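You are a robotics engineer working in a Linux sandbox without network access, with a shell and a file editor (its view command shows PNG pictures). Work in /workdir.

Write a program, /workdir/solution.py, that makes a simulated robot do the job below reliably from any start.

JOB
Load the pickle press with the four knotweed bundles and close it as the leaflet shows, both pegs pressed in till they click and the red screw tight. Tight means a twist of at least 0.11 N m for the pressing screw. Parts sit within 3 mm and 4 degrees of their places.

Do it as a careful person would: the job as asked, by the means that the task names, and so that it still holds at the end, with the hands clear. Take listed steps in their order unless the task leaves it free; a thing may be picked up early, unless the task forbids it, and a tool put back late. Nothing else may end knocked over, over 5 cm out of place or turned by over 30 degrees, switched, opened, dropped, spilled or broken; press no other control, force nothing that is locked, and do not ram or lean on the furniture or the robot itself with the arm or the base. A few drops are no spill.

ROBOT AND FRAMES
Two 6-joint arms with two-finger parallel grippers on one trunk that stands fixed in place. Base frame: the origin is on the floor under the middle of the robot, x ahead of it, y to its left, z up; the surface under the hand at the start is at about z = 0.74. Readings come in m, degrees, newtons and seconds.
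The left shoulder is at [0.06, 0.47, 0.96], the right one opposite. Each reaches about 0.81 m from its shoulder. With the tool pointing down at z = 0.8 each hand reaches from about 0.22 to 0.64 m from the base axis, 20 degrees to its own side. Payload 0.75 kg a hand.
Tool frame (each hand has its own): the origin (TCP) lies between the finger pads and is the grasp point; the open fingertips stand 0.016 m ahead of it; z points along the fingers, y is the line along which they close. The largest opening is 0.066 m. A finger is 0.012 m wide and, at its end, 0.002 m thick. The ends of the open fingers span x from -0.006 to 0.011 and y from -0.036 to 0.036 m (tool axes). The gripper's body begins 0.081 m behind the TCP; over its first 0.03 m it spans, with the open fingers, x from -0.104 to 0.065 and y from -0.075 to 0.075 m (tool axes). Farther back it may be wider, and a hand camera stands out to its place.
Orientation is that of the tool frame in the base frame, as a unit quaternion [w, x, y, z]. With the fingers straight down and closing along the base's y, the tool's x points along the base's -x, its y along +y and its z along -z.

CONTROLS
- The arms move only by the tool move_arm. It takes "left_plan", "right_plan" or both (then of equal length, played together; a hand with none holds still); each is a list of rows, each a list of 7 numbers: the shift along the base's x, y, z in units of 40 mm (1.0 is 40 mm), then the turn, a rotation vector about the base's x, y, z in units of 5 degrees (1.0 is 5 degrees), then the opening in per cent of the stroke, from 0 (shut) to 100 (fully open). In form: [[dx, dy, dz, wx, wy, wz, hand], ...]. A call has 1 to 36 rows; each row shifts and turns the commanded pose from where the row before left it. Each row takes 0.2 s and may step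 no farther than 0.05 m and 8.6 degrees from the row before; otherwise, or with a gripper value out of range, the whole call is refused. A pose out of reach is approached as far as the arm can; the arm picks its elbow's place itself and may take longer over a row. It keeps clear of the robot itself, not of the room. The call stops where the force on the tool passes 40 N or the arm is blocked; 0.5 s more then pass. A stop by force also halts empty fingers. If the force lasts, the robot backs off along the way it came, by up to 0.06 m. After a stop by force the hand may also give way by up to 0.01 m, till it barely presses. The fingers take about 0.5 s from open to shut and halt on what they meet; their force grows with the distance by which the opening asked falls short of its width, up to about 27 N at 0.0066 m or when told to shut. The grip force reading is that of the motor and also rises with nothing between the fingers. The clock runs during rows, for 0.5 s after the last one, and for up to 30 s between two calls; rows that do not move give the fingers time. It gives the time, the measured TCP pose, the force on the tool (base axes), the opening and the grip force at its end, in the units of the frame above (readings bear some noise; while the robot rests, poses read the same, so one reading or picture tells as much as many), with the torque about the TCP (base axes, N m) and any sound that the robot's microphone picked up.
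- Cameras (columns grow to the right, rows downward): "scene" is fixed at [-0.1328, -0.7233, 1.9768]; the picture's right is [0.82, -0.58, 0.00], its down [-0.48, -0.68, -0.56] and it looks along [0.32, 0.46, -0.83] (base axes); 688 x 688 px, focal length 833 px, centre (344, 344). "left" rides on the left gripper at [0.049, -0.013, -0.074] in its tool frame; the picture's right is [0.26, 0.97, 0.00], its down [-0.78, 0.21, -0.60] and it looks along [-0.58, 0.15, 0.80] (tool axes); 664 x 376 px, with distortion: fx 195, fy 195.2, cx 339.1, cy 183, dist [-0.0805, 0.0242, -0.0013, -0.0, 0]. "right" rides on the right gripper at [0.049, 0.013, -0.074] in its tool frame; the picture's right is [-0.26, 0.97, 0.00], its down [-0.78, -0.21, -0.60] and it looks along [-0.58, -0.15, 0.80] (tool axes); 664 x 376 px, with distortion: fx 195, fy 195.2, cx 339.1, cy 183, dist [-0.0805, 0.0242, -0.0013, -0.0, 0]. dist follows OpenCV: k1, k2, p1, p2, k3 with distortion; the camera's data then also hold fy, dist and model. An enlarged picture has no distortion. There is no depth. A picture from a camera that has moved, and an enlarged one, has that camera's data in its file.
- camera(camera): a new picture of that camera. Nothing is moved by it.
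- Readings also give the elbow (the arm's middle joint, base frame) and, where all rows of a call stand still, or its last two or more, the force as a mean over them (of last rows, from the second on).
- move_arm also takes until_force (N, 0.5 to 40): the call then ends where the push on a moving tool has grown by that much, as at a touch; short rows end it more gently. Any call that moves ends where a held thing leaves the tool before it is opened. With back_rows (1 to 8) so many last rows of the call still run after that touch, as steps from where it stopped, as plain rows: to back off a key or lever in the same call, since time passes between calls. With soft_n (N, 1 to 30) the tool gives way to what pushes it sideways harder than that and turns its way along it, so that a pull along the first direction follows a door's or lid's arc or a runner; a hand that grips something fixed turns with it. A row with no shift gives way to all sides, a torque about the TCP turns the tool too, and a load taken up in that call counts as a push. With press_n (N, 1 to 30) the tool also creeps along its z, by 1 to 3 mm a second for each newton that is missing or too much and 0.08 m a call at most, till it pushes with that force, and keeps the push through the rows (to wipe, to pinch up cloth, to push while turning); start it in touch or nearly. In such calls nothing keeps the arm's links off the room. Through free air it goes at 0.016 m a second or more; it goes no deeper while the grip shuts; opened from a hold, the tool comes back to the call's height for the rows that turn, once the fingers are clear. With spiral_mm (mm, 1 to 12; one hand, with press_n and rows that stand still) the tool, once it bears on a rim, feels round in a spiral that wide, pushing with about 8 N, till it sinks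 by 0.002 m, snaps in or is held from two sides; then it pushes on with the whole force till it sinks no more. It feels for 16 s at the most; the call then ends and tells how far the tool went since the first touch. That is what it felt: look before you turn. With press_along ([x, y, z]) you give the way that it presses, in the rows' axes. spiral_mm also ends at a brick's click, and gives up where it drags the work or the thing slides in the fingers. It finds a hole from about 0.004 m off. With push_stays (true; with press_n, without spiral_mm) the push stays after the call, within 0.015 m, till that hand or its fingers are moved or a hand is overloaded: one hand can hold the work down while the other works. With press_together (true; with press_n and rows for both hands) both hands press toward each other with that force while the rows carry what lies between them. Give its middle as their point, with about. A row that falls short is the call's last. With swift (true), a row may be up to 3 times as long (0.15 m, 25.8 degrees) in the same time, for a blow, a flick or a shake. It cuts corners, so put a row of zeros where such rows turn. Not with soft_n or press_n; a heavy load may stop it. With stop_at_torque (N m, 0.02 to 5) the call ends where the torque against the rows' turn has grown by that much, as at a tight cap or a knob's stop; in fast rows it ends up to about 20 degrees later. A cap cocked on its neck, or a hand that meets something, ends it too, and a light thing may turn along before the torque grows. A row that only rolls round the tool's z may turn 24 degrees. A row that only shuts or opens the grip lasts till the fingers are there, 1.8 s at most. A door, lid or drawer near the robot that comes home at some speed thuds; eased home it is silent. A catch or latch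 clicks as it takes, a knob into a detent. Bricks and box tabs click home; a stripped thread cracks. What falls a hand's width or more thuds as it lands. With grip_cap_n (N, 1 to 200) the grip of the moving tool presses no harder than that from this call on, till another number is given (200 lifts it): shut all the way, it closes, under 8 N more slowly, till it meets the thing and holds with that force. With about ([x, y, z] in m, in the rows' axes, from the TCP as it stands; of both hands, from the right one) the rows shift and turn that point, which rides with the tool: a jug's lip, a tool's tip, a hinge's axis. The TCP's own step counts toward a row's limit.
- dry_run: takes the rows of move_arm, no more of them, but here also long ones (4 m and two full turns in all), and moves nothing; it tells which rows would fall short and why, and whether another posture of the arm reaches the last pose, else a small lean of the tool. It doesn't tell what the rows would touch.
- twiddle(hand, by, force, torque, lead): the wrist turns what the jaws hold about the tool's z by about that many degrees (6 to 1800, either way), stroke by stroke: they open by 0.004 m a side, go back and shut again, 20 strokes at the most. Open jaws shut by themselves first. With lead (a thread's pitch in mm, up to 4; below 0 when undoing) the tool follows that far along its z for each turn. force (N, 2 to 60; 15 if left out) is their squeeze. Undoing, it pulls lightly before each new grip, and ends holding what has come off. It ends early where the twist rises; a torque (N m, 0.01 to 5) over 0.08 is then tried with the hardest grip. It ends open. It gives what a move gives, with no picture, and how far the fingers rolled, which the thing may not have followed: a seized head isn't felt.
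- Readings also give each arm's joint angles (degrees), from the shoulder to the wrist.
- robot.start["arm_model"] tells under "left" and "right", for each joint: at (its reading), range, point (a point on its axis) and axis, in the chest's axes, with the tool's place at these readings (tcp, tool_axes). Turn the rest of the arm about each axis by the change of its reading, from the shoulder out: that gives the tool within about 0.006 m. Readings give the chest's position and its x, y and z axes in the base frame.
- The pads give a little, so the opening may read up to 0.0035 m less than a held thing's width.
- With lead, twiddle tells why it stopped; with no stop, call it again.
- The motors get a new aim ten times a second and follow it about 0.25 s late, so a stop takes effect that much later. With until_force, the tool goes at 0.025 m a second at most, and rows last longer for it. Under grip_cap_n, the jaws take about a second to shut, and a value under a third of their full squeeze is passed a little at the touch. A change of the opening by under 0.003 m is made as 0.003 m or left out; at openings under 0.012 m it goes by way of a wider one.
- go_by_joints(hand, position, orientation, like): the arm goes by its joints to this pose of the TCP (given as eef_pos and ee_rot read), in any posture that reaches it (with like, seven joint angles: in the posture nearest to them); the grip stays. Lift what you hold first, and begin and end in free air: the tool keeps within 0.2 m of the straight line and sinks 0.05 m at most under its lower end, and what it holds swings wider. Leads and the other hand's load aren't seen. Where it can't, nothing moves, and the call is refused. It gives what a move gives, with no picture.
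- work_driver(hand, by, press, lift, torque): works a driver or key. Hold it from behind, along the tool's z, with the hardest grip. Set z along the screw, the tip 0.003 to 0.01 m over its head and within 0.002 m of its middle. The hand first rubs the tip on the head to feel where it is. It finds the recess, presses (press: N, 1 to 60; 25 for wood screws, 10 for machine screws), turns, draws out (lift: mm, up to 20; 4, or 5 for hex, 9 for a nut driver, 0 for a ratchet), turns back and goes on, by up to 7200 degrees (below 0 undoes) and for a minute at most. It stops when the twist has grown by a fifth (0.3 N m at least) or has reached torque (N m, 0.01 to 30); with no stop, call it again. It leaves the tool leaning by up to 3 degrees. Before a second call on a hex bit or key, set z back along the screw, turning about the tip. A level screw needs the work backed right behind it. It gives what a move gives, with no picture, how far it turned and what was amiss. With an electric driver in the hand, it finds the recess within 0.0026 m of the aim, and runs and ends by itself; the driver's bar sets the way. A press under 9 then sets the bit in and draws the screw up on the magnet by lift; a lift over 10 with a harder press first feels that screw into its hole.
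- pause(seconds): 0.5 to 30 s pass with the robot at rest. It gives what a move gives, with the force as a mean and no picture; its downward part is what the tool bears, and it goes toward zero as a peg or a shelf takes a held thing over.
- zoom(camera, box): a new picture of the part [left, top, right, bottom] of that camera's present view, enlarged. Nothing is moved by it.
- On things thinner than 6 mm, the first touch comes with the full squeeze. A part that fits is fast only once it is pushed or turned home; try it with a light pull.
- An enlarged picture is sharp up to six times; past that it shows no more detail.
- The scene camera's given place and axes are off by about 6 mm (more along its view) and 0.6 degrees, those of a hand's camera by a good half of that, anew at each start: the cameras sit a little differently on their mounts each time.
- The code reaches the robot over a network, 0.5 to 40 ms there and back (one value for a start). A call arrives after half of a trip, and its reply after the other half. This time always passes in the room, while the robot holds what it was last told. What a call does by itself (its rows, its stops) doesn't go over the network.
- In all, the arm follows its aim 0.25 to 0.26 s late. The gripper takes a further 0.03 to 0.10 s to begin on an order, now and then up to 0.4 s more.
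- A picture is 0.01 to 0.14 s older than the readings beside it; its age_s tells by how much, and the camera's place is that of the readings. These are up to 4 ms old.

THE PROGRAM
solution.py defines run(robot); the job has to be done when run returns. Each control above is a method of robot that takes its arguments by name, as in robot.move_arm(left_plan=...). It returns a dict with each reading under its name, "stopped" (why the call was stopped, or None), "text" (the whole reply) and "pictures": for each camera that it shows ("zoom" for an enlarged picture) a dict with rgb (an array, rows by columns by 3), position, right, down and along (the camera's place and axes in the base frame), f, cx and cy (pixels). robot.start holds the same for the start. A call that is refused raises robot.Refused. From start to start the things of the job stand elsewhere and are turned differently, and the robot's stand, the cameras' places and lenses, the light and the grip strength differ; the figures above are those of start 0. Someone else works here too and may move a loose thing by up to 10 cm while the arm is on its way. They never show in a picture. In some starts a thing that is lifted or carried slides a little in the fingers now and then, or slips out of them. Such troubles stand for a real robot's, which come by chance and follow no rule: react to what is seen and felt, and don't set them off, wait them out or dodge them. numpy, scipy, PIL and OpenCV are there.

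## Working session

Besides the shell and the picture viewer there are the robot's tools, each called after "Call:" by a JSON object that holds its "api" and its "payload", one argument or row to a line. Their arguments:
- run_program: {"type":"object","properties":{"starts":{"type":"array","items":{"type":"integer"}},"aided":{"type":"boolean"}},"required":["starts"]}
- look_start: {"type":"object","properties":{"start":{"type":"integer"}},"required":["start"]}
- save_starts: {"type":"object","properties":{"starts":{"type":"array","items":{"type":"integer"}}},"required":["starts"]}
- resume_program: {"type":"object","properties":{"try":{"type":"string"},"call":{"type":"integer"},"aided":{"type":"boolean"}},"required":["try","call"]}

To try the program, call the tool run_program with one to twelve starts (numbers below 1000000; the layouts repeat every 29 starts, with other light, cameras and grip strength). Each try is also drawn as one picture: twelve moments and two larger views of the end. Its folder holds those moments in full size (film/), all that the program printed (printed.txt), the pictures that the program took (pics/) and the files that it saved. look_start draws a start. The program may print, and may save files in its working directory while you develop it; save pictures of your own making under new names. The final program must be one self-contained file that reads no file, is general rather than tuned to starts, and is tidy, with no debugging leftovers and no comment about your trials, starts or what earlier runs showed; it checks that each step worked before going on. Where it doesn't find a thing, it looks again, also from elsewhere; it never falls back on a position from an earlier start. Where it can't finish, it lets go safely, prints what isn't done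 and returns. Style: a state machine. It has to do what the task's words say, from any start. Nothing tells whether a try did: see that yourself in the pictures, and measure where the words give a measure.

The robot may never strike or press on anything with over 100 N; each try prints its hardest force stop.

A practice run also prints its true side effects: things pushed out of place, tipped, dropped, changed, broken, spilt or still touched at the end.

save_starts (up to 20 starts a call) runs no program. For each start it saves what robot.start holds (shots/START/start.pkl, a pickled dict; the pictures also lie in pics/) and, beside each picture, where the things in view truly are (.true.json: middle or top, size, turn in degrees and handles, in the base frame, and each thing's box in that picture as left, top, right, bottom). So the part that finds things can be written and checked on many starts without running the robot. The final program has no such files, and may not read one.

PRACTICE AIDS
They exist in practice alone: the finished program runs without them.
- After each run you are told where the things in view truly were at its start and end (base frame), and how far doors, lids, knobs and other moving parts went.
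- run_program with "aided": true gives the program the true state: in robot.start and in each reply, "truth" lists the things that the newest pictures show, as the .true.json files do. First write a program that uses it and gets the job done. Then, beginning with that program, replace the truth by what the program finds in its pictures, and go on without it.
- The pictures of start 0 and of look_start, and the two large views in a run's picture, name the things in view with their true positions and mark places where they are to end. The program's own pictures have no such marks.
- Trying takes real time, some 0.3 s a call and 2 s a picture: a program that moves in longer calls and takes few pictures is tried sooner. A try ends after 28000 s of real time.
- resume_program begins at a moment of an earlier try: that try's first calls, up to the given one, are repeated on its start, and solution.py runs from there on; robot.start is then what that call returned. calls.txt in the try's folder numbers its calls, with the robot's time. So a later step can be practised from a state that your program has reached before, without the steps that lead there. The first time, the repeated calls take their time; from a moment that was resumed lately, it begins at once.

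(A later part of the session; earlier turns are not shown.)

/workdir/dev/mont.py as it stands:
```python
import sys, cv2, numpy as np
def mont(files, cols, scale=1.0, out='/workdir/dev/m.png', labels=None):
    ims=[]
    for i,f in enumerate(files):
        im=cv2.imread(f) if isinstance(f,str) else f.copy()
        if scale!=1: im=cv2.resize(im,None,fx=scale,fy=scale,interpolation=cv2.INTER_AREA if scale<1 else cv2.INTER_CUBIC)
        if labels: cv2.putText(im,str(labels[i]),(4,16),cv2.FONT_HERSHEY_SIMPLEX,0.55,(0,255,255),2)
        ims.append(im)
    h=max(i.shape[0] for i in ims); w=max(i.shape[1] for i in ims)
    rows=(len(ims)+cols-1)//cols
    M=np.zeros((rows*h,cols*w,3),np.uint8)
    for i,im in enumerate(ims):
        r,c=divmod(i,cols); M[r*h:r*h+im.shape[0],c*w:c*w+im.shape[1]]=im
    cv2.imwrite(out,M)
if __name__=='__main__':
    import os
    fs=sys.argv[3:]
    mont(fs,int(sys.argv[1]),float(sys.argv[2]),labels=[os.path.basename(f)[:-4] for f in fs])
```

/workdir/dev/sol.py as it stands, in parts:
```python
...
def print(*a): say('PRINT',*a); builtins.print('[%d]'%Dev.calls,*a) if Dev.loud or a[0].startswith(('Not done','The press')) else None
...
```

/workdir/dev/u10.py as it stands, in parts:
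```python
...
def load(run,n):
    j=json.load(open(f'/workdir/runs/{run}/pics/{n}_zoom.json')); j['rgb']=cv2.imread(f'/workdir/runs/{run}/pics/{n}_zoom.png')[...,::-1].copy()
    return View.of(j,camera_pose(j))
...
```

```bash
cd /workdir; grep -n "" runs/089_start188/dev.txt | sed -n '/\[71[0-9] /,/\[8[0-9][0-9] /p' | grep -v "measure" | cut -c1-190 | head -120; cat runs/089_start188/printed.txt | head -30
```

```text
1022:[713 862] STANDS True peg [96.2  0.2 78.2] yaw -60.4 tilt 1.4 TRUE [95.2  0.6 79. ] yaw 14 tilt 1
1023:[713 862] STATE PEGS t 1476 cpu 239
1024:[713 862] direct inf
1025:[713 862] relay 5.2
1026:[714 871] travel left [0.09 0.24 1.  ] q [-82. 102. 113.  -0.  79.  -2.] bias [-4.6 -4.2 -2.1  0.8 -1.5 -4. ]
1027:[715 872] grip right 19.0 -> 19.4 0.0
1028:[716 877] travel right [ 0.27 -0.05  0.86] q [ 64.  47.  71.  -3.  68. -27.] bias [-15.   -2.   -4.    1.8   2.    1.7]
1031:[719 878] travel right [ 0.27 -0.05  0.81] q [ 64.  43.  76.  -3.  59. -28.] bias [-10.9   3.7  -0.    2.2   1.6   0.6]
1032:[720 881] settle right lag [-0.   1.2  1.4] trim [0. 0. 0. 0. 0. 0.]
1034:[721 881]   UNSEEN right peg
1035:[726 881] cands [] t 1494
1036:[726 881] PRINT Trying to press both pegs in till they click: the peg is not where it was
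1037:[727 883] line right [266.9 -50.1 796.5] lag [-0.1  1.3  2.6] F [2.3, 4.0, -2.8] w 19.4
1038:[728 887] travel right [ 0.08 -0.24  1.  ] q [ 83. 102. 113.   0.  79.   3.] bias [-10.9   3.7  -0.    2.2   1.6   0.6]
1039:[733 887] cands [0.26 0.24 0.24 0.24 0.23 0.23 0.23 0.23] t 1505
1041:[734 887] examine peg -0.45 [0.45 0.44 0.75]
1043:[735 887] examine peg -0.48 [0.53 0.68 0.75]
1045:[736 887] examine peg -0.22 [ 0.59 -0.54  0.75]
1047:[737 887] examine peg -0.48 [0.59 0.68 0.75]
1049:[738 887] examine peg -0.47 [0.56 0.68 0.75]
1051:[739 887] examine peg -0.48 [0.42 0.68 0.75]
1053:[740 887] examine peg -0.46 [0.37 0.68 0.75]
1055:[741 887] examine peg -0.48 [0.45 0.68 0.75]
1057:[742 887] examine peg -0.33 [ 0.59 -0.58  0.75]
1058:[743 895] travel right [ 0.27 -0.12  0.93] q [ 66.  72.  99. -20.  51.  52.] bias [-10.9   3.7  -0.    2.2   1.6   0.6]
1059:[748 895] cands [0.29 0.28 0.28 0.27 0.26 0.25 0.2  0.19] t 1521
1061:[749 895] examine peg -0.53 [ 0.34 -0.36  0.75]
1063:[750 895] examine peg -0.39 [ 0.44 -0.38  0.75]
1065:[751 895] examine peg -0.47 [ 0.41 -0.36  0.75]
1067:[752 895] examine peg -0.33 [0.25 0.2  0.75]
1069:[753 895] examine peg -0.51 [ 0.43 -0.4   0.75]
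1071:[754 895] examine peg -0.45 [ 0.38 -0.41  0.75]
1073:[755 895] examine peg -0.42 [ 0.45 -0.09  0.75]
1075:[756 895] examine peg -0.56 [ 0.45 -0.5   0.75]
1077:[757 895] examine peg -0.52 [0.23 0.3  0.75]
1078:[758 901] travel right [ 0.3  -0.05  0.93] q [60. 61. 82. -3. 50.  2.] bias [-10.9   3.7  -0.    2.2   1.6   0.6]
1079:[763 901] cands [0.21] t 1534
1081:[764 901] examine peg -0.48 [ 0.52 -0.13  0.75]
1082:[765 906] travel right [ 0.08 -0.24  1.  ] q [ 82. 102. 113.  -0.  78.   3.] bias [-10.9   3.7  -0.    2.2   1.6   0.6]
1083:[766 910] travel left [0.42 0.28 0.93] q [-26.  64.  85.  -2.  71.  33.] bias [-4.  -3.3 -1.5  0.8 -1.5 -4.1]
1084:[771 910] cands [0.22 0.21 0.2  0.2  0.2  0.19 0.18] t 1542
1086:[772 910] examine peg -0.40 [0.47 0.   0.75]
1088:[773 910] examine peg -0.53 [0.47 0.21 0.75]
1090:[774 910] examine peg -0.33 [ 0.45 -0.05  0.75]
1092:[775 910] examine peg -0.27 [ 0.45 -0.06  0.75]
1094:[776 910] examine peg -0.44 [0.47 0.02 0.75]
1096:[777 910] examine peg -0.43 [ 0.48 -0.07  0.75]
1098:[778 910] examine peg -0.45 [ 0.47 -0.09  0.75]
1099:[779 917] travel left [0.09 0.24 1.  ] q [-82. 102. 113.  -0.  78.  -3.] bias [-4.  -3.3 -1.5  0.8 -1.5 -4.1]
1100:[780 921] travel right [ 0.35 -0.32  0.93] q [ 28.  77. 103.  -3.  64.   2.] bias [-10.9   3.7  -0.    2.2   1.6   0.6]
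1101:[785 921] cands [0.27 0.24 0.24 0.24 0.23 0.23 0.22 0.22] t 1560
1103:[786 921] examine peg -0.39 [ 0.57 -0.56  0.75]
1105:[787 921] examine peg -0.42 [ 0.41 -0.36  0.75]
1107:[788 921] examine peg -0.51 [ 0.51 -0.11  0.75]
1109:[789 921] examine peg -0.33 [ 0.48 -0.61  0.75]
1111:[790 921] examine peg -0.53 [ 0.38 -0.41  0.75]
1113:[791 921] examine peg -0.43 [ 0.51 -0.15  0.75]
1115:[792 921] examine peg -0.51 [ 0.4  -0.46  0.75]
1117:[793 921] examine peg -0.41 [ 0.53 -0.54  0.75]
1119:[794 921] examine peg -0.35 [ 0.6  -0.55  0.75]
1120:[795 928] travel right [ 0.08 -0.24  1.  ] q [ 83. 102. 113.   0.  78.   3.] bias [-10.9   3.7  -0.    2.2   1.6   0.6]
1121:[796 933] travel left [0.47 0.5  0.93] q [ 5. 63. 84. -1. 71. 67.] bias [-4.  -3.3 -1.5  0.8 -1.5 -4.1]
1122:[801 933] cands [0.28 0.27 0.24 0.23 0.2  0.2  0.2  0.2 ] t 1577
[1665] Not done: press both pegs in till they click; put the screw into the lid; tighten the screw
```

```bash
cd /workdir; sed -n 1,140p src/i_job.py
```

```text
# ---------------------------------------------------------------- the job

class Seat:
    """A place in the tub's frame (mm), with the poses in which a part may be brought there.

    entry: how far over the seat the part first meets the press
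    drops, rolls, aside: from what heights, how far tipped about its y and how far off in x it is let go
    tipping: how much it matters there that the fingers close on the level
    pushed: whether the part has to be pushed home
    """

    def __init__(self, x, z, entry, yaws=(0, 180), drops=(0,), rolls=(0,), aside=0, tipping=0, pushed=False):
        self.at, self.entry, self.tipping, self.pushed = shift(x, 0, z), entry, tipping, pushed
        ways = list(product(rolls, drops, yaws))
        self.poses = np.array([shift(x + aside, 0, z + drop) @ spin(Y, roll) @ spin(UP, yaw)
                               for roll, drop, yaw in ways])
        self.surcharges = np.array([0.15 * (drop - drops[0]) + 0.4 * abs(roll) for roll, drop, _ in ways])

    def goals(self, tub, lift=None):
        return Goals(tub.pose @ self.poses, lift or self.entry + 25, self.surcharges, self.tipping, self.pushed)


ALL_ROUND = range(0, 360, 15)
GRID_SEAT = Seat(0, 4, 62, drops=(3,))
BUNDLE_SEATS = ([Seat(60 * side, 21.7, 58, drops=(11,), rolls=(-6, 6, 0), aside=-2.7 * side) for side in (1, -1)]
                + [Seat(23 * side, 21.7, 58, drops=(18, 21), tipping=20) for side in (1, -1)])
PLATE_SEAT = Seat(0, 35.4, 31, drops=(3,))
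RIM_SEAT = Seat(0, 60.5, 5.5)
PEG_SEATS = [Seat(x, 78, 15.8, ALL_ROUND, pushed=True) for x in (LUG, -LUG)]
SCREW_SEAT = Seat(0, 108.5, 17.6, ALL_ROUND)
WING_GRASPS = [Grasp((0, 0, 0.6), 7, 56, 66, yaw) for yaw in (90, -90)]
COVERS = (GRID, PLATE, LID)
THREAD_PITCH = 4 * MM
NEARLY_TIGHT, TIGHT = 0.17, 0.24  # N m; well over what is asked, since the readings hold the wrist's friction


class State(Enum):
    SURVEY = "find the parts"
    TUB = "stand the tub within easy reach"
    GRID = "put the grid into the tub"
    BUNDLES = "lay the four bundles on the grid"
    PLATE = "put the plate on the bundles"
    LID = "put the lid on"
    PEGS = "press both pegs in till they click"
    SCREW = "put the screw into the lid"
    TIGHTEN = "tighten the screw"
    CLEAR = "take the hands away"
    DONE = "nothing"


LOADING = (State.GRID, State.BUNDLES, State.PLATE, State.LID)
RECKONING_ERRORS = (ArithmeticError, LookupError, TypeError, ValueError, cv2.error)  # from a degenerate view or pose


class PressJob(Worker):
    """Each state's handler does one piece of work and returns the next state, or raises a Setback.

    A part counts as fitted once it has the tub as its carrier.
    """

    PATIENCE = 16
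    MOST_STEPS = 150
    MOST_STRAIGHTENINGS = 9

    def __init__(self, robot):
        self.tub, self.lid = Thing("tub", TUB), Thing("lid", LID)
        self.grid, self.plate, self.screw = Thing("grid", GRID), Thing("plate", PLATE), Thing("screw", SCREW)
        self.bundles = [Thing("bundle", BUNDLE) for _ in BUNDLE_SEATS]
        self.pegs = [Thing("peg", PEG) for _ in PEG_SEATS]
        super().__init__(robot, [
            Thing("leaflet", LEAFLET), Thing("press board", PRESS_BOARD), Thing("bundle board", BUNDLE_BOARD),
            self.tub, self.lid, self.grid, self.plate, self.screw, *self.bundles, *self.pegs])
        self.calibrated, self.clicked, self.crooked, self.straightenings = set(), set(), set(), 0
        self.site, self.pending, self.moved_aside = None, State.GRID, set()
        self.handlers = {
            State.SURVEY: self.survey, State.TUB: self.place_tub, State.GRID: self.fit_grid,
            State.BUNDLES: self.fit_bundle, State.PLATE: self.fit_plate, State.LID: self.fit_lid,
            State.PEGS: self.fit_peg, State.SCREW: self.fit_screw, State.TIGHTEN: self.tighten,
            State.CLEAR: self.clear}

    def run(self):
        state, setbacks = State.SURVEY, 0
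        for _ in range(self.MOST_STEPS):
            if state is State.DONE or setbacks >= self.PATIENCE:
                break
            try:
                if setbacks:
                    self.recover()
                if state not in (State.SURVEY, State.CLEAR):
                    self.find()
                if self.tub_is_ill_placed(state):
                    self.pending, state = state, State.TUB
                state, setbacks = self.handlers[state](), 0
            except (Setback, self.robot.Refused, *RECKONING_ERRORS) as trouble:
                print(f"Trying to {state.value}: {trouble}")
                setbacks += 1
                self.fumbles += not isinstance(trouble, Slide)
        if state is State.DONE:
            print("The press is loaded and closed, both pegs have clicked and the screw is tight.")
        else:
            self.give_up(self.pending if state is State.TUB else state)

    def tub_is_ill_placed(self, state):
        """Whether the tub has strayed from its site while it is loaded, or stands where the screw can't be turned."""
        if state in LOADING:
            distance, angle = gap(self.site, self.tub.pose)
            return distance > 0.025 or angle > 12
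        return state in (State.SCREW, State.TIGHTEN) and np.isinf(self.turning_efforts(self.tub.pose[None], 0)[0])

    def recover(self):
        """Get clear after a setback, in which the tub may have been nudged."""
        if self.tub.known and self.tub.carrier is None:
            self.map.loosen(self.tub, spread((4, 4, 0), (0, 0, 2.5)))
        for hand in self.hands:
            if hand not in self.parked:
                self.map.loosen(hand, spread(2 * min(self.fumbles, 4), 0.3 * min(self.fumbles, 4)))
                with suppress(Setback):
                    self.retreat(hand)
                    if hand.load:
                        self.uncover_tub(hand)
                    elif self.fumbles > 1:
                        self.park(hand)

    def uncover_tub(self, hand):
        """Take a load out from over the tub, where it is in the cameras' way: up, as it may hang low, and aside."""
        offset = (hand.load.pose - (self.tub.pose if self.tub.known else self.tub.last_seen))[:3, 3]
        if hand.load is not self.tub and norm(offset[:2]) < 0.14:
            aside = np.sign(hand.arm.shoulder[1]) * self.station()[:3, 1]
            with suppress(Setback):
                self.line(hand, raised(hand.pose, 25))
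            self.travel(hand, moved(hand.pose, 0.01 * UP + (0.16 - offset @ aside) * aside))

    def give_up(self, state):
        """Set down what is held, at a free place if one can be had, and take the hands away."""
        for hand in self.hands:
            for way in (self.put_aside, self.put_aside, self.put_aside, self.put_down_here, self.park, self.park):
                with suppress(Setback, self.robot.Refused, *RECKONING_ERRORS):
                    if bool(hand.load) != (way == self.park):
```

```bash
cd /workdir; ls runs/089_start188/pics | awk -F_ '$1>=712 && $1<=764' | grep png | tr '\n' ' '; sed -n 715,765p runs/089_start188/calls.txt | cut -c1-140
```

```text
713_zoom.png 714_zoom.png 717_zoom.png 721_zoom.png 724_zoom.png 726_zoom.png 728_zoom.png 732_zoom.png 733_zoom.png 734_zoom.png 735_zoom.png 736_zoom.png 740_zoom.png 741_zoom.png 742_zoom.png 743_zoom.png 747_zoom.png 748_zoom.png 749_zoom.png 750_zoom.png 761_zoom.png 762_zoom.png 763_zoom.png 764_zoom.png 715 872.1 s move_arm
716 876.8 s move_arm
717 876.8 s zoom
718 876.9 s zoom
719 878.5 s move_arm
720 880.6 s move_arm
721 880.6 s zoom
722 881.0 s zoom
723 881.0 s zoom
724 881.0 s zoom
725 881.0 s zoom
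726 881.0 s zoom
727 883.4 s move_arm
728 886.9 s move_arm
729 886.9 s zoom
730 887.0 s zoom
731 887.0 s zoom
732 887.0 s zoom
733 887.0 s zoom
734 890.5 s zoom
735 890.6 s zoom
736 890.7 s zoom
737 890.9 s zoom
738 891.0 s zoom
739 891.1 s zoom
740 891.2 s zoom
741 891.3 s zoom
742 891.4 s zoom
743 895.4 s move_arm
744 895.4 s zoom
745 895.4 s zoom
746 895.4 s zoom
747 895.4 s zoom
748 895.4 s zoom
749 897.4 s zoom
750 897.5 s zoom
751 897.8 s zoom
752 897.9 s zoom
753 898.1 s zoom
754 898.2 s zoom
755 898.3 s zoom
756 898.4 s zoom
757 898.5 s zoom
758 901.0 s move_arm
759 901.0 s zoom
760 901.0 s zoom
761 901.0 s zoom
762 901.0 s zoom
763 901.0 s zoom
764 902.4 s zoom
765 905.9 s move_arm
```

```bash
cd /workdir; cat > dev/u30.py <<'E'
import json,glob,os,numpy as np
fs=sorted(glob.glob('runs/089_start188/pics/*.json'),key=lambda f:int(os.path.basename(f).split('_')[0]))
last=None
for f in fs:
    if 'true' in f: continue
    d=json.load(open(f))
    p=d.get('position')
    if p is None: continue
    n=int(os.path.basename(f).split('_')[0])
    if 500<n<800 and p[0]<0.36 and abs(p[1]+0.07)<0.12:
        print(os.path.basename(f),np.round(p,3),np.round(d['along'],2),d.get('f'),d.get('cx'),d.get('cy'))
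E
python3 dev/u30.py | head -60; sed -n 1,220p src/d_arm.py | head -5; grep -n "def wide_view" -A32 src/e_map.py
```

```text
510_zoom.json [ 0.13  -0.004  0.95 ] [ 0.96  0.25 -0.13] 457.9 270.4 456.6
517_zoom.json [ 0.13  -0.002  0.95 ] [ 0.96  0.25 -0.12] 457.9 270.4 456.6
518_zoom.json [ 0.13  -0.002  0.95 ] [ 0.96  0.25 -0.12] 1121.1 273.0 595.4
525_zoom.json [ 0.13  -0.002  0.95 ] [ 0.96  0.25 -0.12] 457.9 276.7 456.6
526_zoom.json [ 0.13  -0.002  0.95 ] [ 0.96  0.25 -0.12] 1088.9 317.9 787.8
531_zoom.json [ 0.129 -0.002  0.95 ] [ 0.96  0.25 -0.12] 457.9 279.1 456.6
532_zoom.json [ 0.129 -0.002  0.95 ] [ 0.96  0.25 -0.12] 1083.2 326.7 808.2
539_zoom.json [ 0.129 -0.001  0.95 ] [ 0.96  0.25 -0.12] 457.9 279.1 456.6
540_zoom.json [ 0.129 -0.001  0.95 ] [ 0.96  0.26 -0.12] 1024.5 335.2 839.6
666_zoom.json [0.305 0.026 1.035] [-0.17 -0.19 -0.97] 381.6 219.1 380.2
667_zoom.json [0.305 0.026 1.035] [-0.17 -0.19 -0.97] 421.0 208.1 406.9
728_zoom.json [0.357 0.035 0.874] [ 0.95  0.31 -0.04] 198.6 324.9 212.1
763_zoom.json [0.33  0.023 0.863] [ 0.96  0.28 -0.05] 274.5 193.9 293.3
764_zoom.json [0.33  0.023 0.863] [ 0.96  0.28 -0.05] 884.1 313.5 517.1
768_zoom.json [ 0.269 -0.091  0.938] [ 0.16  0.55 -0.82] 692.1 315.6 454.6
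769_zoom.json [ 0.269 -0.091  0.938] [ 0.16  0.55 -0.82] 945.3 287.0 590.2
772_zoom.json [ 0.266 -0.098  0.865] [ 0.14  0.55 -0.83] 727.2 305.4 342.7
773_zoom.json [ 0.266 -0.098  0.865] [ 0.14  0.55 -0.83] 366.3 662.0 365.5
774_zoom.json [ 0.266 -0.098  0.865] [ 0.14  0.55 -0.83] 366.0 25.4 365.5
775_zoom.json [ 0.266 -0.098  0.865] [ 0.14  0.55 -0.83] 363.6 659.5 -9.5
776_zoom.json [ 0.266 -0.098  0.865] [ 0.14  0.55 -0.83] 363.0 28.0 -9.4
777_zoom.json [ 0.266 -0.098  0.865] [ 0.14  0.55 -0.83] 184.3 336.8 182.0
796_zoom.json [ 0.204 -0.135  0.979] [ 0.82  0.17 -0.54] 366.3 662.0 365.5
797_zoom.json [ 0.204 -0.135  0.979] [ 0.82  0.17 -0.54] 366.0 25.4 365.5
798_zoom.json [ 0.204 -0.135  0.979] [ 0.82  0.17 -0.54] 363.6 659.5 -9.5
799_zoom.json [ 0.204 -0.135  0.979] [ 0.82  0.17 -0.54] 363.0 28.0 -9.4


# ---------------------------------------------------------------- arms

class Setback(Exception):
79:    def wide_view(self):
80-        """The whole view at twice the plain picture's sharpness, pieced together from its quarters."""
81-        half = self.size // 2
82-        quarters = [self.view(np.r_[half * (i, j), half * (i + 1, j + 1)]) for j in (0, 1) for i in (0, 1)]
83-        whole = self.view()
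84-        focal, centre, size = 2 * whole.focal, 2 * whole.centre + 0.5, 2 * whole.size
85-        rgb = cv2.resize(whole.rgb, size, interpolation=cv2.INTER_CUBIC)
86-        for part in quarters:
87-            scale = focal / part.focal
88-            placing = np.column_stack([scale * np.eye(2), centre - scale * part.centre])
89-            cv2.warpAffine(part.rgb, placing, size, rgb, cv2.INTER_LINEAR, cv2.BORDER_TRANSPARENT)
90-        return View(rgb, focal, centre, whole.camera)
91-
92-    def mask(self, view, held=False):
93-        """Hide from a view what the robot itself covers."""
94-
95-
96-class Hand(Camera):
97-    """An arm's gripper with its camera. Its pose is that of the tool."""
98-
99-    def __init__(self, robot, side):
100-        self.arm = Arm(robot, side)
101-        super().__init__(robot, side, self.arm.tool)
102-        self.load, self.grasp = None, None
103-        self.last_posture = self.arm.posture
104-        self.pictured_reply, self.read_mount = None, None
105-
106-    @property
107-    def read(self):
108-        return self.arm.tool
109-
110-    @read.setter
111-    def read(self, tool):
```

```bash
cd /workdir; ls runs/089_start188/pics | grep -E "^(777|800|80[0-9]|81[0-9])_" | tr '\n' ' '; python3 dev/mont.py 2 1 runs/089_start188/pics/777_zoom.png runs/089_start188/pics/800_zoom.png runs/089_start188/pics/769_zoom.png runs/089_start188/pics/772_zoom.png; python3 - <<'E'
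import json
for n in (777,800,810,811,812,813,814,815):
    try:
        d=json.load(open(f'/workdir/runs/089_start188/pics/{n}_zoom.json')); print(n,d['position'],d['along'],d['f'])
    except Exception as e: print(n,e)
E
```

```text
777_zoom.json 777_zoom.png 800_zoom.json 800_zoom.png 801_zoom.json 801_zoom.png 802_zoom.json 802_zoom.png 803_zoom.json 803_zoom.png 804_zoom.json 804_zoom.png 805_zoom.json 805_zoom.png 806_zoom.json 806_zoom.png 807_zoom.json 807_zoom.png 808_zoom.json 808_zoom.png 809_zoom.json 809_zoom.png 811_zoom.json 811_zoom.png 812_zoom.json 812_zoom.png 813_zoom.json 813_zoom.png 814_zoom.json 814_zoom.png 815_zoom.json 815_zoom.png 816_zoom.json 816_zoom.png 819_zoom.json 819_zoom.png 777 [0.2658, -0.0981, 0.8653] [0.1439, 0.5451, -0.826] 184.3
800 [0.2045, -0.1347, 0.9792] [0.8222, 0.169, -0.5436] 184.3
810 [Errno 2] No such file or directory: '/workdir/runs/089_start188/pics/810_zoom.json'
811 [0.2679, -0.1018, 0.9816] [0.5635, 0.5972, -0.5708] 366.3
812 [0.2679, -0.1018, 0.9816] [0.5635, 0.5972, -0.5708] 366.0
813 [0.2679, -0.1018, 0.9816] [0.5635, 0.5972, -0.5708] 363.6
814 [0.2679, -0.1018, 0.9816] [0.5635, 0.5972, -0.5708] 363.0
815 [0.2679, -0.1018, 0.9816] [0.5635, 0.5972, -0.5708] 184.3
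```

View /workdir/dev/m.png

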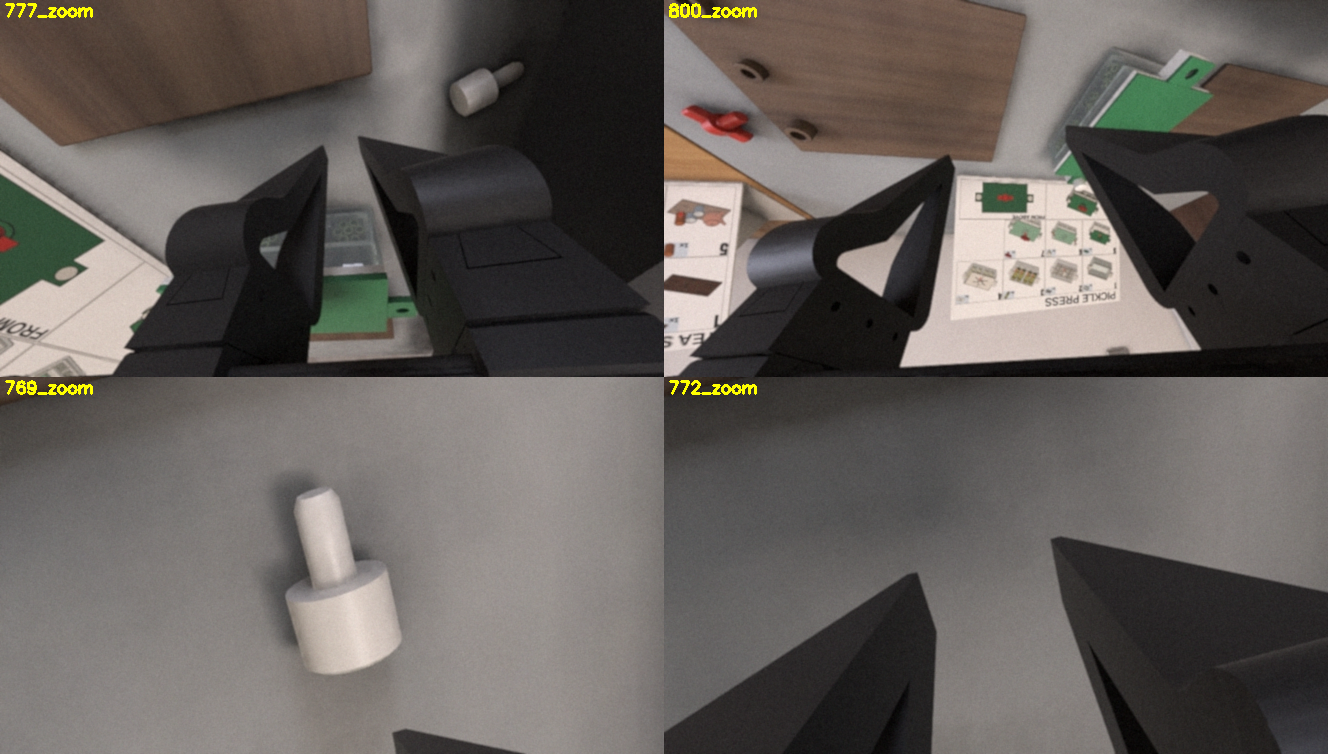

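```bash
cd /workdir; cat dev/u17.py; sed -n 1,267p src/c_vision.py; grep -n "def restore" -A28 dev/hook.py
```

```text
import sys; sys.path.insert(0,'/workdir/dev')
from sol import *
P=builtins.print
for s,a,b in ((172,'PLATE_430','BUNDLES_488'),(173,'PLATE_760','BUNDLES_817'),(180,'PLATE_379','BUNDLES_445')):
    old=restore(None,'runs/088_start%d/ck_%s.pkl'%(s,a))[0]
    job=restore(None,'runs/088_start%d/ck_%s.pkl'%(s,b))[0]
    P(old.is_free(old.plate,old.plate.pose))
    job.plate.taken_from=old.plate.pose; hand=job.plate.carrier
    for places in job.resting_places(job.plate):
        P(s,len(places),job.onward(hand,Goals(places,surcharges=8*norm(places[:,:2,3]-job.station()[:2,3]))).cost)


# ---------------------------------------------------------------- pictures

def camera_pose(picture):
    axes = np.column_stack([picture["right"], picture["down"], picture["along"]])
    left, _, right = np.linalg.svd(axes)
    return pose(left @ right, picture["position"])


def cross2(a, b):
    return a[..., 0] * b[..., 1] - a[..., 1] * b[..., 0]


class View:
    """A picture without distortion, and the pose of its camera.

    hidden: the mask of pixels not to be heeded; blockers: the (pose, boxes) that may stand in front of what is sought
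    twins: the places of other things that look like it
    """

    NEAR = 0.008

    def __init__(self, rgb, focal, centre, camera):
        self.rgb, self.focal, self.centre, self.camera = rgb, focal, np.asarray(centre, float), camera
        self.size = np.array(rgb.shape[1::-1])
        self.log = np.log(cv2.GaussianBlur(rgb.astype(np.float32), (0, 0), 0.8) + 12)
        self.hidden = np.zeros(rgb.shape[:2], np.uint8)
        self.blockers, self.twins = [], []

    @classmethod
    def of(cls, picture, camera):
        return cls(picture["rgb"], picture["f"], (picture["cx"] - 0.5, picture["cy"] - 0.5), camera)

    def coarser(self, focal):
        """This view scaled down so that its focal length is at most the given one."""
        if focal >= self.focal:
            return self
        scale = focal / self.focal
        rgb = cv2.resize(self.rgb, None, fx=scale, fy=scale, interpolation=cv2.INTER_AREA)
        return View(rgb, focal, (self.centre + 0.5) * scale - 0.5, self.camera)

    def pixels(self, seen):
        """Pixels of points given in the camera's frame."""
        return seen[..., :2] / np.maximum(seen[..., 2:], 1e-4) * self.focal + self.centre

    def project(self, points):
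        return self.pixels(apply(inverse(self.camera), points))

    def inside(self, pixels, border=0):
        return ((pixels >= border) & (pixels <= self.size - 1 - border)).all(-1)

    def hull(self, seen):
        """Corners of the outline of a convex piece, in the camera's frame."""
        front, behind = seen[seen[:, 2] >= self.NEAR], seen[seen[:, 2] < self.NEAR]
        if len(front) == 0:
            return None
        if len(behind):
            share = (front[:, None, 2:] - self.NEAR) / (front[:, None, 2:] - behind[None, :, 2:])
            seen = np.vstack([front, (front[:, None] + share * (behind[None] - front[:, None])).reshape(-1, 3)])
        return seen[cv2.convexHull(self.pixels(seen).astype(np.float32), returnPoints=False)[:, 0]]

    def cover(self, solids, at):
        """The mask of what these pieces cover."""
        mask = np.zeros_like(self.hidden)
        for piece in solids:
            corners = self.hull(apply(inverse(self.camera) @ at, piece))
            if corners is not None:
                fixed = np.round(np.clip(self.pixels(corners), -1e5, 1e5) * 8).astype(np.int32)
                cv2.fillConvexPoly(mask, fixed, 1, shift=3)
        return mask

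    def hide(self, solids, at):
        self.hidden |= cv2.dilate(self.cover(solids, at), np.ones((5, 5), np.uint8))

    def blocked(self, points):
        """Which points lie behind one of the blockers."""
        hit = np.zeros(len(points), bool)
        for at, boxes in self.blockers:
            eye = apply(inverse(at), self.camera[:3, 3])
            rays = (apply(inverse(at), points) - eye)[:, None, None] + 1e-9
            shares = (boxes - eye) / rays
            enter, leave = shares.min(2).max(2), shares.max(2).min(2)
            hit |= ((enter < leave) & (leave > 0) & (enter < 1 - 2 * MM / norm(rays[:, 0]))).any(1)
        return hit

    def _walk(self, corners, spacing, stride):
        """Points along a hull, no closer than spacing (pixels) and stride (m), with their outward normals."""
        ends = np.roll(corners, -1, 0)
        steps = self.pixels(ends) - self.pixels(corners)
        counts = np.minimum(norm(steps) / spacing, norm(ends - corners) / stride) + 1e-9
        starts = np.r_[0, np.cumsum(counts)]
        at = np.arange(0.5, starts[-1])
        i = np.searchsorted(starts, at, "right") - 1
        share = (at - starts[i]) / counts[i]
        return corners[i] + share[:, None] * (ends[i] - corners[i]), unit(steps[i, ::-1] * [1, -1])

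    def outline(self, shape, at, spacing=4.0, whole=False):
        """Visible points of a thing's outline (camera frame), their normals, and which are on holes or marks."""
        relative = inverse(self.camera) @ at
        hulls = [h for h in (self.hull(apply(relative, piece)) for piece in shape.solids) if h is not None]
        stride = 0.7 * spacing * norm(relative[:3, 3]) / self.focal
        parts = [np.zeros((0, 6))]
        for corners in hulls:
            seen, normals = self._walk(corners, spacing, stride)
            outside = self.pixels(seen) + 1.5 * normals
            keep = np.ones(len(seen), bool)
            for other in hulls:
                if other is not corners:
                    polygon = self.pixels(other)
                    keep &= (cross2(np.roll(polygon, -1, 0) - polygon, outside[:, None] - polygon) < 0).any(1)
            parts.append(np.column_stack([seen, normals, np.zeros(len(seen))])[keep])
        for hole in shape.holes:
            seen = apply(relative, hole)
            if relative[:3, 2] @ unit(seen.mean(0)) < -0.3 and seen[:, 2].min() > self.NEAR:
                seen, normals = self._walk(self.hull(seen), spacing / 2, stride / 2)
                parts.append(np.column_stack([seen, -normals, np.ones(len(seen))]))
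        seen, ways, facing = np.moveaxis(shape.marks @ relative[:3, :3].T, 1, 0)
        seen = seen + relative[:3, 3]
        normals = unit(self.pixels(seen + MM * ways) - self.pixels(seen))[:, ::-1] * [-1, 1]
        turned_to = ((facing * unit(seen)).sum(1) < -0.3) & (seen[:, 2] > self.NEAR)
        rows = np.vstack(parts + [np.column_stack([seen, normals, np.ones(len(seen))])[turned_to]])
        if not whole and len(rows):
            rows = rows[self.inside(self.pixels(rows[:, :3]), 4)]
            x, y = np.round(self.pixels(rows[:, :3])).astype(int).T
            rows = rows[self.hidden[y, x] == 0]
            rows = rows[~self.blocked(apply(self.camera, rows[:, :3]))]
        return rows[:, :3], rows[:, 3:5], rows[:, 5] > 0

    def edges(self, shape, seen, normals, inner, reach):
        """Offset along each normal of the likeliest step down in a shape's tones, and that step's strength."""
        steps = np.arange(-int(reach) - 3, int(reach) + 4, dtype=np.float32)
        line = self.pixels(seen)[:, None] + steps[None, :, None] * normals[:, None]
        sideways = np.column_stack([-normals[:, 1], normals[:, 0]])[:, None]
        profile = 0
        for side in (-1, 1, 0):
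            grid = (line + side * sideways).astype(np.float32)
            profile = profile + cv2.remap(self.log, grid, None, cv2.INTER_LINEAR, borderMode=cv2.BORDER_REPLICATE) / 3
        change = profile[:, :-2] - profile[:, 2:]
        fall = np.where(inner[:, None], change @ shape.ink, (change @ shape.tones.T).max(-1))
        before, here, after, steps = fall[:, :-2], fall[:, 1:-1], fall[:, 2:], steps[2:-2]
        peak = (here >= before) & (here > after)
        peak &= cv2.remap(self.hidden, grid, None, cv2.INTER_NEAREST)[:, 2:-2] == 0
        merit = peak * np.sqrt(np.clip(here, 0, 0.3)) * np.exp(-0.5 * (steps / (0.8 * reach + 1)) ** 2)
        best = (np.arange(len(seen)), merit.argmax(1))
        bend = np.minimum(before - 2 * here + after, -1e-9)[best]
        offsets = steps[best[1]] + np.clip(0.5 * (before - after)[best] / bend, -0.5, 0.5)
        return offsets, np.where(merit[best] > 0, here[best], 0)

    def gradients(self, seen, normals, pivot):
        """How far each outline point moves along its normal for a twist of the thing about pivot."""
        depth = seen[:, 2:]
        push = self.focal / depth * np.column_stack([normals, -(normals * seen[:, :2]).sum(1) / depth[:, 0]])
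        push = push @ self.camera[:3, :3].T
        return np.column_stack([push, np.cross(apply(self.camera, seen) - pivot, push)])


class Fit:
    """A thing's outline laid on the edges in a view, starting from a guess near its expected pose.

    twist: from the expected pose to the one found; covariance: of that twist
    match: share of the visible outline that lies on edges; shown: share of the outline that is visible
    marked: the match of its holes and marks alone
    """

    REACHES = (12, 8, 5, 3, 2, 2)
    FAINT = 0.03
    INDEPENDENT_POINTS = 40

    def __init__(self, view, shape, expected, prior, guess=None):
        self.view, self.twist = view, np.zeros(6) if guess is None else twist_to(expected, guess)
        self.covariance, self.surprise = prior, 0.0
        self.match = self.marked = self.shown = 0.0
        self.pose = nudged(expected, self.twist)
        stiffness = np.linalg.inv(prior)
        for reach in self.REACHES:
            seen, normals, inner = view.outline(shape, self.pose)
            if len(seen) < 8:
                return
            slopes = view.gradients(seen, normals, self.pose[:3, 3])
            offsets, strengths = view.edges(shape, seen, normals, inner, reach)
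            trust = np.clip(strengths / 0.12, 0, 1) * (strengths > self.FAINT)
            trust *= min(0.5, self.INDEPENDENT_POINTS / len(offsets))
            step = np.zeros(6)
            for scale in reach / np.array([1, 2, 3, 4, 4]):
                weights = trust / (1 + ((offsets - slopes @ step) / max(scale, 1.0)) ** 2) ** 2
                information = slopes.T @ (slopes * weights[:, None]) + stiffness
                step = np.linalg.solve(information, slopes.T @ (weights * offsets) - stiffness @ self.twist)
            self.pose = nudged(self.pose, step)
            self.twist = twist_to(expected, self.pose)
        self.covariance = np.linalg.inv(information)
        hits = (strengths > self.FAINT) & (abs(offsets - slopes @ step) < 1.5)
        self.match, self.marked = hits.mean(), hits[inner].sum() / max(inner.sum(), 8)
        self.shown = len(offsets) / max(len(view.outline(shape, self.pose, whole=True)[0]), 1)
        self.surprise = np.sqrt(self.twist @ stiffness @ self.twist)

    def merit(self):
        mistaken = any(norm(self.pose[:3, 3] - twin) < 16 * MM for twin in self.view.twins)
        return self.match - 0.01 * self.surprise - 0.8 * max(0.25 - self.shown, 0) - mistaken

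    @classmethod
    def best(cls, view, shape, expected, prior, guesses=(None,)):
        return max((cls(view, guise, expected, prior, guess) for guise in shape.guises for guess in guesses),
                   key=cls.merit)


class Sweep:
    """Scores a shape's outline against a view's edges at every place of a lattice on a plane."""

    DIRECTIONS = 24
    UNSEEN = 0.2

    def __init__(self, view, shape, step, distance):
        self.view, self.shape, self.step = view, shape, step
        self.scale = min(1.0, 1.5 * distance / (step * view.focal))
        size = np.maximum(np.round(view.size * self.scale).astype(int), 8)
        self.scale = size / view.size
        colours = cv2.GaussianBlur(cv2.resize(view.log, size, interpolation=cv2.INTER_AREA), (0, 0), 0.8)
        slopes = []
        for tone in np.float32(shape.glance):
            dx, dy = cv2.Sobel(colours @ tone, -1, 1, 0) / 4, cv2.Sobel(colours @ tone, -1, 0, 1) / 4
            slopes.append((dx, dy) / (np.hypot(dx, dy) + 0.04))
        hidden = cv2.resize(view.hidden * 255, size, interpolation=cv2.INTER_AREA) > 0
        self.answers = []
        for angle in np.arange(self.DIRECTIONS) * 2 * np.pi / self.DIRECTIONS:
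            cos, sin = np.float32([np.cos(angle), np.sin(angle)])
            answer = np.max([np.maximum(-cos * dx - sin * dy, 0) for dx, dy in slopes], axis=0) ** 3
            answer[hidden] = self.UNSEEN
            self.answers.append(answer)

    def scores(self, at, axes, cells, points):
        """Mean answer for the pose shifted by -cells..cells steps along each of two axes."""
        view, size = self.view, 2 * cells + 1
        extent = np.ptp(view.project(apply(at, self.shape.points)), axis=0).sum()
        seen, normals, inner = view.outline(self.shape, at, np.clip(extent / points, 1, 50), whole=True)
        seen, normals = seen[~inner], normals[~inner]
        total = np.zeros((size, size), np.float32)
        if len(seen) == 0:
            return total
        pick = np.linspace(0, len(seen) - 1, min(points, len(seen))).astype(int)
        centre = (view.centre + 0.5) * self.scale - 0.5
        lens = np.array([[view.focal * self.scale[0], 0, centre[0]],
                         [0, view.focal * self.scale[1], centre[1]], [0, 0, 1]])
        strides = lens @ view.camera[:3, :3].T @ np.transpose(axes) * self.step
        corners = seen[pick] @ lens.T - cells * strides.sum(1)
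        kinds = np.round(np.arctan2(normals[pick, 1], normals[pick, 0]) / (2 * np.pi) * self.DIRECTIONS).astype(int)
        for corner, kind in zip(corners, kinds % self.DIRECTIONS):
            total += cv2.warpPerspective(self.answers[kind], np.column_stack([strides, corner]), (size, size),
                                         flags=cv2.INTER_LINEAR | cv2.WARP_INVERSE_MAP, borderValue=self.UNSEEN)
        return total / len(pick)

    def peaks(self, poses, axes, span, count=1, points=48, clutter=0.0):
        """The best (score, pose) at separate places within span of any of the poses.

        So much of the mean score round about as clutter tells is taken off.
        """
        cells = int(np.ceil(span / self.step))
        scores = np.array([self.scores(at, axes, cells, points) for at in poses])
        best, found = scores.max(0), []
        if clutter:
            best -= clutter * cv2.GaussianBlur(best, (0, 0), 0.7 * self.shape.radius / self.step)
        for _ in range(count):
            row, column = np.unravel_index(best.argmax(), best.shape)
            offset = (np.array([column, row]) - cells) * self.step @ np.array(axes)
            found.append((best[row, column], moved(poses[scores[:, row, column].argmax()], offset)))
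            cv2.circle(best, (int(column), int(row)), int(np.ceil(0.015 / self.step)), 0, -1)
        return found
80:def restore(robot,path):
81-    class U(pickle.Unpickler):
82-        def persistent_load(s,p): return robot if p=='robot' else _SH[p]
83-    obj,Dev.calls,Dev.truth=U(open(path,'rb')).load(); obj[0].eyes.__dict__.setdefault('let_downs',[]); return obj
84-def rel(tub,t):
85-    T=inverse(tub.pose)@t.pose
86-    return '%s yaw %.1f tilt %.1f'%((T[:3,3]*1000).round(1),(yaw_of(T)+90)%180-90,angle_between(T[:3,2],UP))
87-def _tw(a,b): return (twist_to(a,b)*np.r_[[1000]*3,[57.3]*3]).round(1)
88-wrap_method(Arm,'grip',lambda s,r,o: say('grip',s.side,'%.1f -> %.1f'%(o*1000,r*1000),s.reply[s.side+'_grasp_force']))
89-wrap_method(Worker,'line',lambda s,r,h,t: say('line',h.name,h.pose[:3,3].round(4)*1000,'lag',(h.arm.lag()*1000).round(1),'F',h.arm.reply[h.name+'_ft_force'],'w %.1f'%(h.arm.width*1000)))
90-wrap_method(Worker,'settle',lambda s,r,h,*a,**k: say('settle',h.name,'lag',(h.arm.lag()*1000).round(1),'trim',h.arm.trim.round(1)))
91-wrap_method(Worker,'travel',lambda s,r,h,t: say('travel',h.name,t[:3,3].round(3),'q',h.arm.posture.round(),'bias',_tw(np.eye(4),h.local)))
92-wrap_method(Worker,'take',lambda s,r,p,t,*a: say('TOOK',t.name,p.hand.name,'yaw lean roll',*ylr(p.grasp,t.shape),'cost %.1f'%p.cost))
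93-wrap_method(Worker,'see_load',lambda s,r,c,h: say('inhand',c.name,r,_tw(inverse(h.grasp.tool),h.load.local)))
94-def photo(w,name,at,r=.12,tag='photo'):
95-    cam=w.scene if name=='scene' else [h for h in w.hands if h.name==name][0]
96-    b=cam.box_around(at+block(1000*r,1000*r,500*r))
97-    if b is not None: snap(cam.view(b),[],tag)
98-def all_things():
99-    return [Thing(n,s) for n,s in [('leaflet',LEAFLET),('bboard',BUNDLE_BOARD),('pboard',PRESS_BOARD),('tub',TUB),('lid',LID),('grid',GRID),('plate',PLATE),('screw',SCREW)]+[('bundle%d'%i,BUNDLE) for i in range(4)]+[('peg%d'%i,PEG) for i in range(2)]]
100-
101-_absorb=Map.absorb
102-def _ab(s,fit,*a): Dev.absorbed=fit; _absorb(s,fit,*a)
103-Map.absorb=_ab
104-def _pp(self,r,h,t,p):
105-    f=Dev.absorbed
106-    if not r: return say(' pinpoint',h.name,'failed')
107-    say(' pinpoint %s match %.2f surp %.1f'%(h.name,f.match,f.surprise),(f.twist*np.r_[[1000]*3,[57.3]*3]).round(1))
108-    if Dev.keep: snap(f.view,[(t.shape,f.pose,(0,0,255))],h.name+'_pin')
```

```bash
cd /workdir; sed -n 40,241p src/e_map.py; grep -n "^PEG" -A4 src/b_shapes.py
```

```text
        return pose(self.local[:3, :3] @ read[:3, :3], read[:3, 3] + self.local[:3, 3])

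    def as_read(self, poses):
        out = moved(poses, -self.local[:3, 3])
        out[..., :3, :3] = self.local[:3, :3].T @ out[..., :3, :3]
        return out

    @property
    def pose(self):
        return self.true(self.read)

    def drift(self):
        """Covariance by which its error may have changed since this was last asked."""
        return np.zeros((6, 6))

    def track(self, place):
        """Take in the place that a picture gives for the camera."""

    def box_around(self, points):
        """The part of the plain picture that shows these points, or None."""
        seen = apply(inverse(self.pose @ self.mount), points)
        rays = seen[:, :2] / np.maximum(seen[:, 2:], 0.01)
        square = np.minimum((rays ** 2).sum(1, keepdims=True), 3.0)
        first, second = self.lens.get("dist", (0, 0))[:2]
        rays *= 1 + first * square + second * square ** 2
        pixels = rays * self.lens["f"] + (self.lens["cx"], self.lens["cy"])
        low, high = np.clip(pixels.min(0) - 3, 0, self.size), np.clip(pixels.max(0) + 3, 0, self.size)
        if (high - low).min() < 6:
            return None
        half = np.maximum(high - low, self.size / 6) / 2
        middle = np.clip((low + high) / 2, half, self.size - half)
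        return np.r_[middle - half, middle + half]

    def view(self, box=None):
        box = np.r_[0, 0, self.size] if box is None else box
        picture = self.robot.zoom(camera=self.name, box=[int(round(side)) for side in box])["pictures"]["zoom"]
        self.track(camera_pose(picture))
        return View.of(picture, self.pose @ self.mount)

    def wide_view(self):
        """The whole view at twice the plain picture's sharpness, pieced together from its quarters."""
        half = self.size // 2
        quarters = [self.view(np.r_[half * (i, j), half * (i + 1, j + 1)]) for j in (0, 1) for i in (0, 1)]
        whole = self.view()
        focal, centre, size = 2 * whole.focal, 2 * whole.centre + 0.5, 2 * whole.size
        rgb = cv2.resize(whole.rgb, size, interpolation=cv2.INTER_CUBIC)
        for part in quarters:
            scale = focal / part.focal
            placing = np.column_stack([scale * np.eye(2), centre - scale * part.centre])
            cv2.warpAffine(part.rgb, placing, size, rgb, cv2.INTER_LINEAR, cv2.BORDER_TRANSPARENT)
        return View(rgb, focal, centre, whole.camera)

    def mask(self, view, held=False):
        """Hide from a view what the robot itself covers."""


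class Hand(Camera):
    """An arm's gripper with its camera. Its pose is that of the tool."""

    def __init__(self, robot, side):
        self.arm = Arm(robot, side)
        super().__init__(robot, side, self.arm.tool)
        self.load, self.grasp = None, None
        self.last_posture = self.arm.posture
        self.pictured_reply, self.read_mount = None, None

    @property
    def read(self):
        return self.arm.tool

    @read.setter
    def read(self, tool):
        self.arm.tool, self.arm.posture = tool, self.arm.postures(tool)

    def track(self, place):
        """The arm creeps at rest; follow that from the first picture after its last move."""
        if self.pictured_reply is not self.arm.reply:
            self.pictured_reply, self.read_mount = self.arm.reply, inverse(self.read) @ place
        self.read = place @ inverse(self.read_mount)

    def drift(self):
        change = np.nan_to_num(norm((self.arm.posture - self.last_posture) * [1, 1, 1, 1, 1, 0.4]))
        self.last_posture = self.arm.posture
        return spread(min(0.07 * change, 6.0), np.interp(change, (0, 90, 300), (0, 1.4, 2.8)))

    def load_points(self):
        """Points on what it holds, in the tool frame."""
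        return apply(self.load.local, self.load.shape.skin) if self.load else np.zeros((0, 3))

    def obstacles(self, tool):
        """The shapes and poses of the hand and its arm when the tool is at a pose."""
        elbow, wrist = self.arm.joints(self.arm.postures(self.as_read(tool)))
        ends = (wrist, self.arm.shoulder) if np.isfinite(elbow).all() else ()
        return [(hand_shape(self.arm.width), tool)] + [(LIMB, pose(align(X, elbow - end), end)) for end in ends]

    def burden(self, tool):
        return [(self.load.shape, tool @ self.load.local)] if self.load else []

    def mask(self, view, held=False):
        view.hide(fingers(self.arm.width, margin=0.7) + finger_roots(self.arm.width), self.pose)
        if self.load and not held:
            shape = self.load.shape
            view.hide([grown(piece, min(0.025 * shape.radius, 2 * MM)) for piece in shape.solids], self.load.pose)

    def calibrate(self):
        """Find where the camera really sits on the hand from the outline of the fingers."""
        tool, doubt, worst = np.eye(4), spread(3.5, 0.35), 1.0
        for opening in (Arm.OPEN, 0.03):
            width = self.arm.grip(opening)
            tips = Shape(-WHITE, fingers(width, (0, 30)))
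            view = self.view(self.box_around(apply(self.pose, block(20, 500 * width + 20, (-14, 24)))))
            view.camera = self.mount
            heights = [shift(z=z) for z in range(-9, 10)]
            guess = Sweep(view, tips, 0.7 * MM, 0.1).peaks(heights, (X, Y), 10 * MM, points=90)[0][1]
            guess = guess if opening == Arm.OPEN else tool
            view.hide(fingers(width, (29, 64), 1.5), guess)
            fit = Fit(view, tips, tool, doubt, guess)
            tool, doubt, worst = fit.pose, fit.covariance, min(worst, fit.match)
        self.mount = inverse(tool) @ self.mount
        return worst > 0.65


class Map:
    """Keeps the things' poses and the cameras' errors in step with one another (a Kalman filter).

    Each has six numbers in the state: the twist by which its local pose may be off, in its carrier's axes.
    """

    def __init__(self, cameras, things):
        self.slots = {item: slice(6 * i, 6 * i + 6) for i, item in enumerate([*cameras, *things])}
        self.covariance = np.zeros((6 * len(self.slots),) * 2)
        for camera in cameras:
            self.loosen(camera, spread(6, 3.5) if isinstance(camera, Hand) else spread(9, 0.7))

    @staticmethod
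    def _axes(carrier):
        return np.eye(6) if carrier is None else np.kron(np.eye(2), carrier.pose[:3, :3])

    def loosen(self, item, covariance):
        axes = self._axes(item.carrier)
        self.covariance[self.slots[item], self.slots[item]] += axes.T @ covariance @ axes

    def _riding(self, item, point):
        """How the state moves a frame at point that is fixed to item."""
        rows = np.zeros((6, len(self.covariance)))
        while item is not None:
            lever = np.eye(6)
            lever[:3, 3:] = np.cross(np.eye(3), point - item.pose[:3, 3]).T
            rows[:, self.slots[item]] = lever @ self._axes(item.carrier)
            item = item.carrier
        return rows

    def enter(self, thing, at, covariance, beside=None, carrier=None):
        """Put a thing on the map, loose or with a carrier; beside names what its pose was reckoned from."""
        slot = self.slots[thing]
        rows = self._axes(carrier).T @ (self._riding(beside, at[:3, 3]) - self._riding(carrier, at[:3, 3]))
        shared = rows @ self.covariance
        own = shared @ rows.T
        self.covariance[slot], self.covariance[:, slot] = shared, shared.T
        self.covariance[slot, slot] = own
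        thing.carrier, thing.local = carrier, at if carrier is None else inverse(carrier.pose) @ at
        self.loosen(thing, covariance)

    @staticmethod
    def forget(thing):
        thing.last_seen, thing.carrier, thing.local = thing.pose, None, None

    def height_doubt(self, camera):
        """What a camera's error adds to the covariance of a guess that a thing lies flat at some height."""
        self.loosen(camera, camera.drift())
        own = self.covariance[self.slots[camera], self.slots[camera]]
        return np.diag(np.diag(own) * [0, 0, 2, 1, 1, 0])

    def doubt(self, camera, thing):
        """Covariance of a thing's pose as seen from a camera, and the rows that give it."""
        for item in (camera, thing.root):
            if isinstance(item, Hand):
                self.loosen(item, item.drift())
        point = thing.pose[:3, 3]
        rows = self._riding(thing, point) - self._riding(camera, point)
        ray = point - (camera.pose @ camera.mount)[:3, 3]
        ragged = thing.shape.ragged
        flaws = spread(0.15 + 1.0 * norm(ray), 0.3 + ragged * np.array([45, 45, 5]), pose(align(UP, ray)))
        flaws[:3, :3] += np.outer(ray, ray) * (0.003 + 0.4 * MM / thing.shape.radius + ragged) ** 2
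        return rows @ self.covariance @ rows.T + flaws, rows

    def absorb(self, fit, prior, rows):
        gain = self.covariance @ rows.T @ np.linalg.inv(prior)
        self._correct(gain @ fit.twist, gain @ (prior - fit.covariance) @ gain.T)

    def touch(self, thing, height):
        """Take in that a thing was felt to be at a height."""
        shared = self.covariance @ self._riding(thing, thing.pose[:3, 3])[2]
        gain = shared / (self._riding(thing, thing.pose[:3, 3])[2] @ shared + MM ** 2)
        self._correct(gain * (height - thing.pose[2, 3]), np.outer(gain, shared))

    def _correct(self, change, learnt):
        variances, axes = np.linalg.eigh(self.covariance - learnt)
        self.covariance = axes * np.maximum(variances, 0) @ axes.T
        for item, slot in self.slots.items():
            if item.local is not None:
                item.local = nudged(item.local, change[slot])
145:PEG = Shape([WHITE, GREEN, -0.4 * WHITE],
146-            [bevelled_rod(10.05, (-7.5, 7.5), 0.6), bevelled_rod(4.45, (-23.3, -6), 1.1)],
147-            rest=shift(z=10) @ spin(X, 90), period=360, grain=0.25, fair=0.75, glance=[3 * WHITE, -1.5 * WHITE])
148-SCREW = Shape(RED, [bevelled_rod(12.8, (-9, 9), 0.6), rounded((28, 7, 7.9), 3.8) + 0.6 * MM * UP,
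149-                    bevelled_rod(7.2, (-39.6, -7), 1.3)],
```

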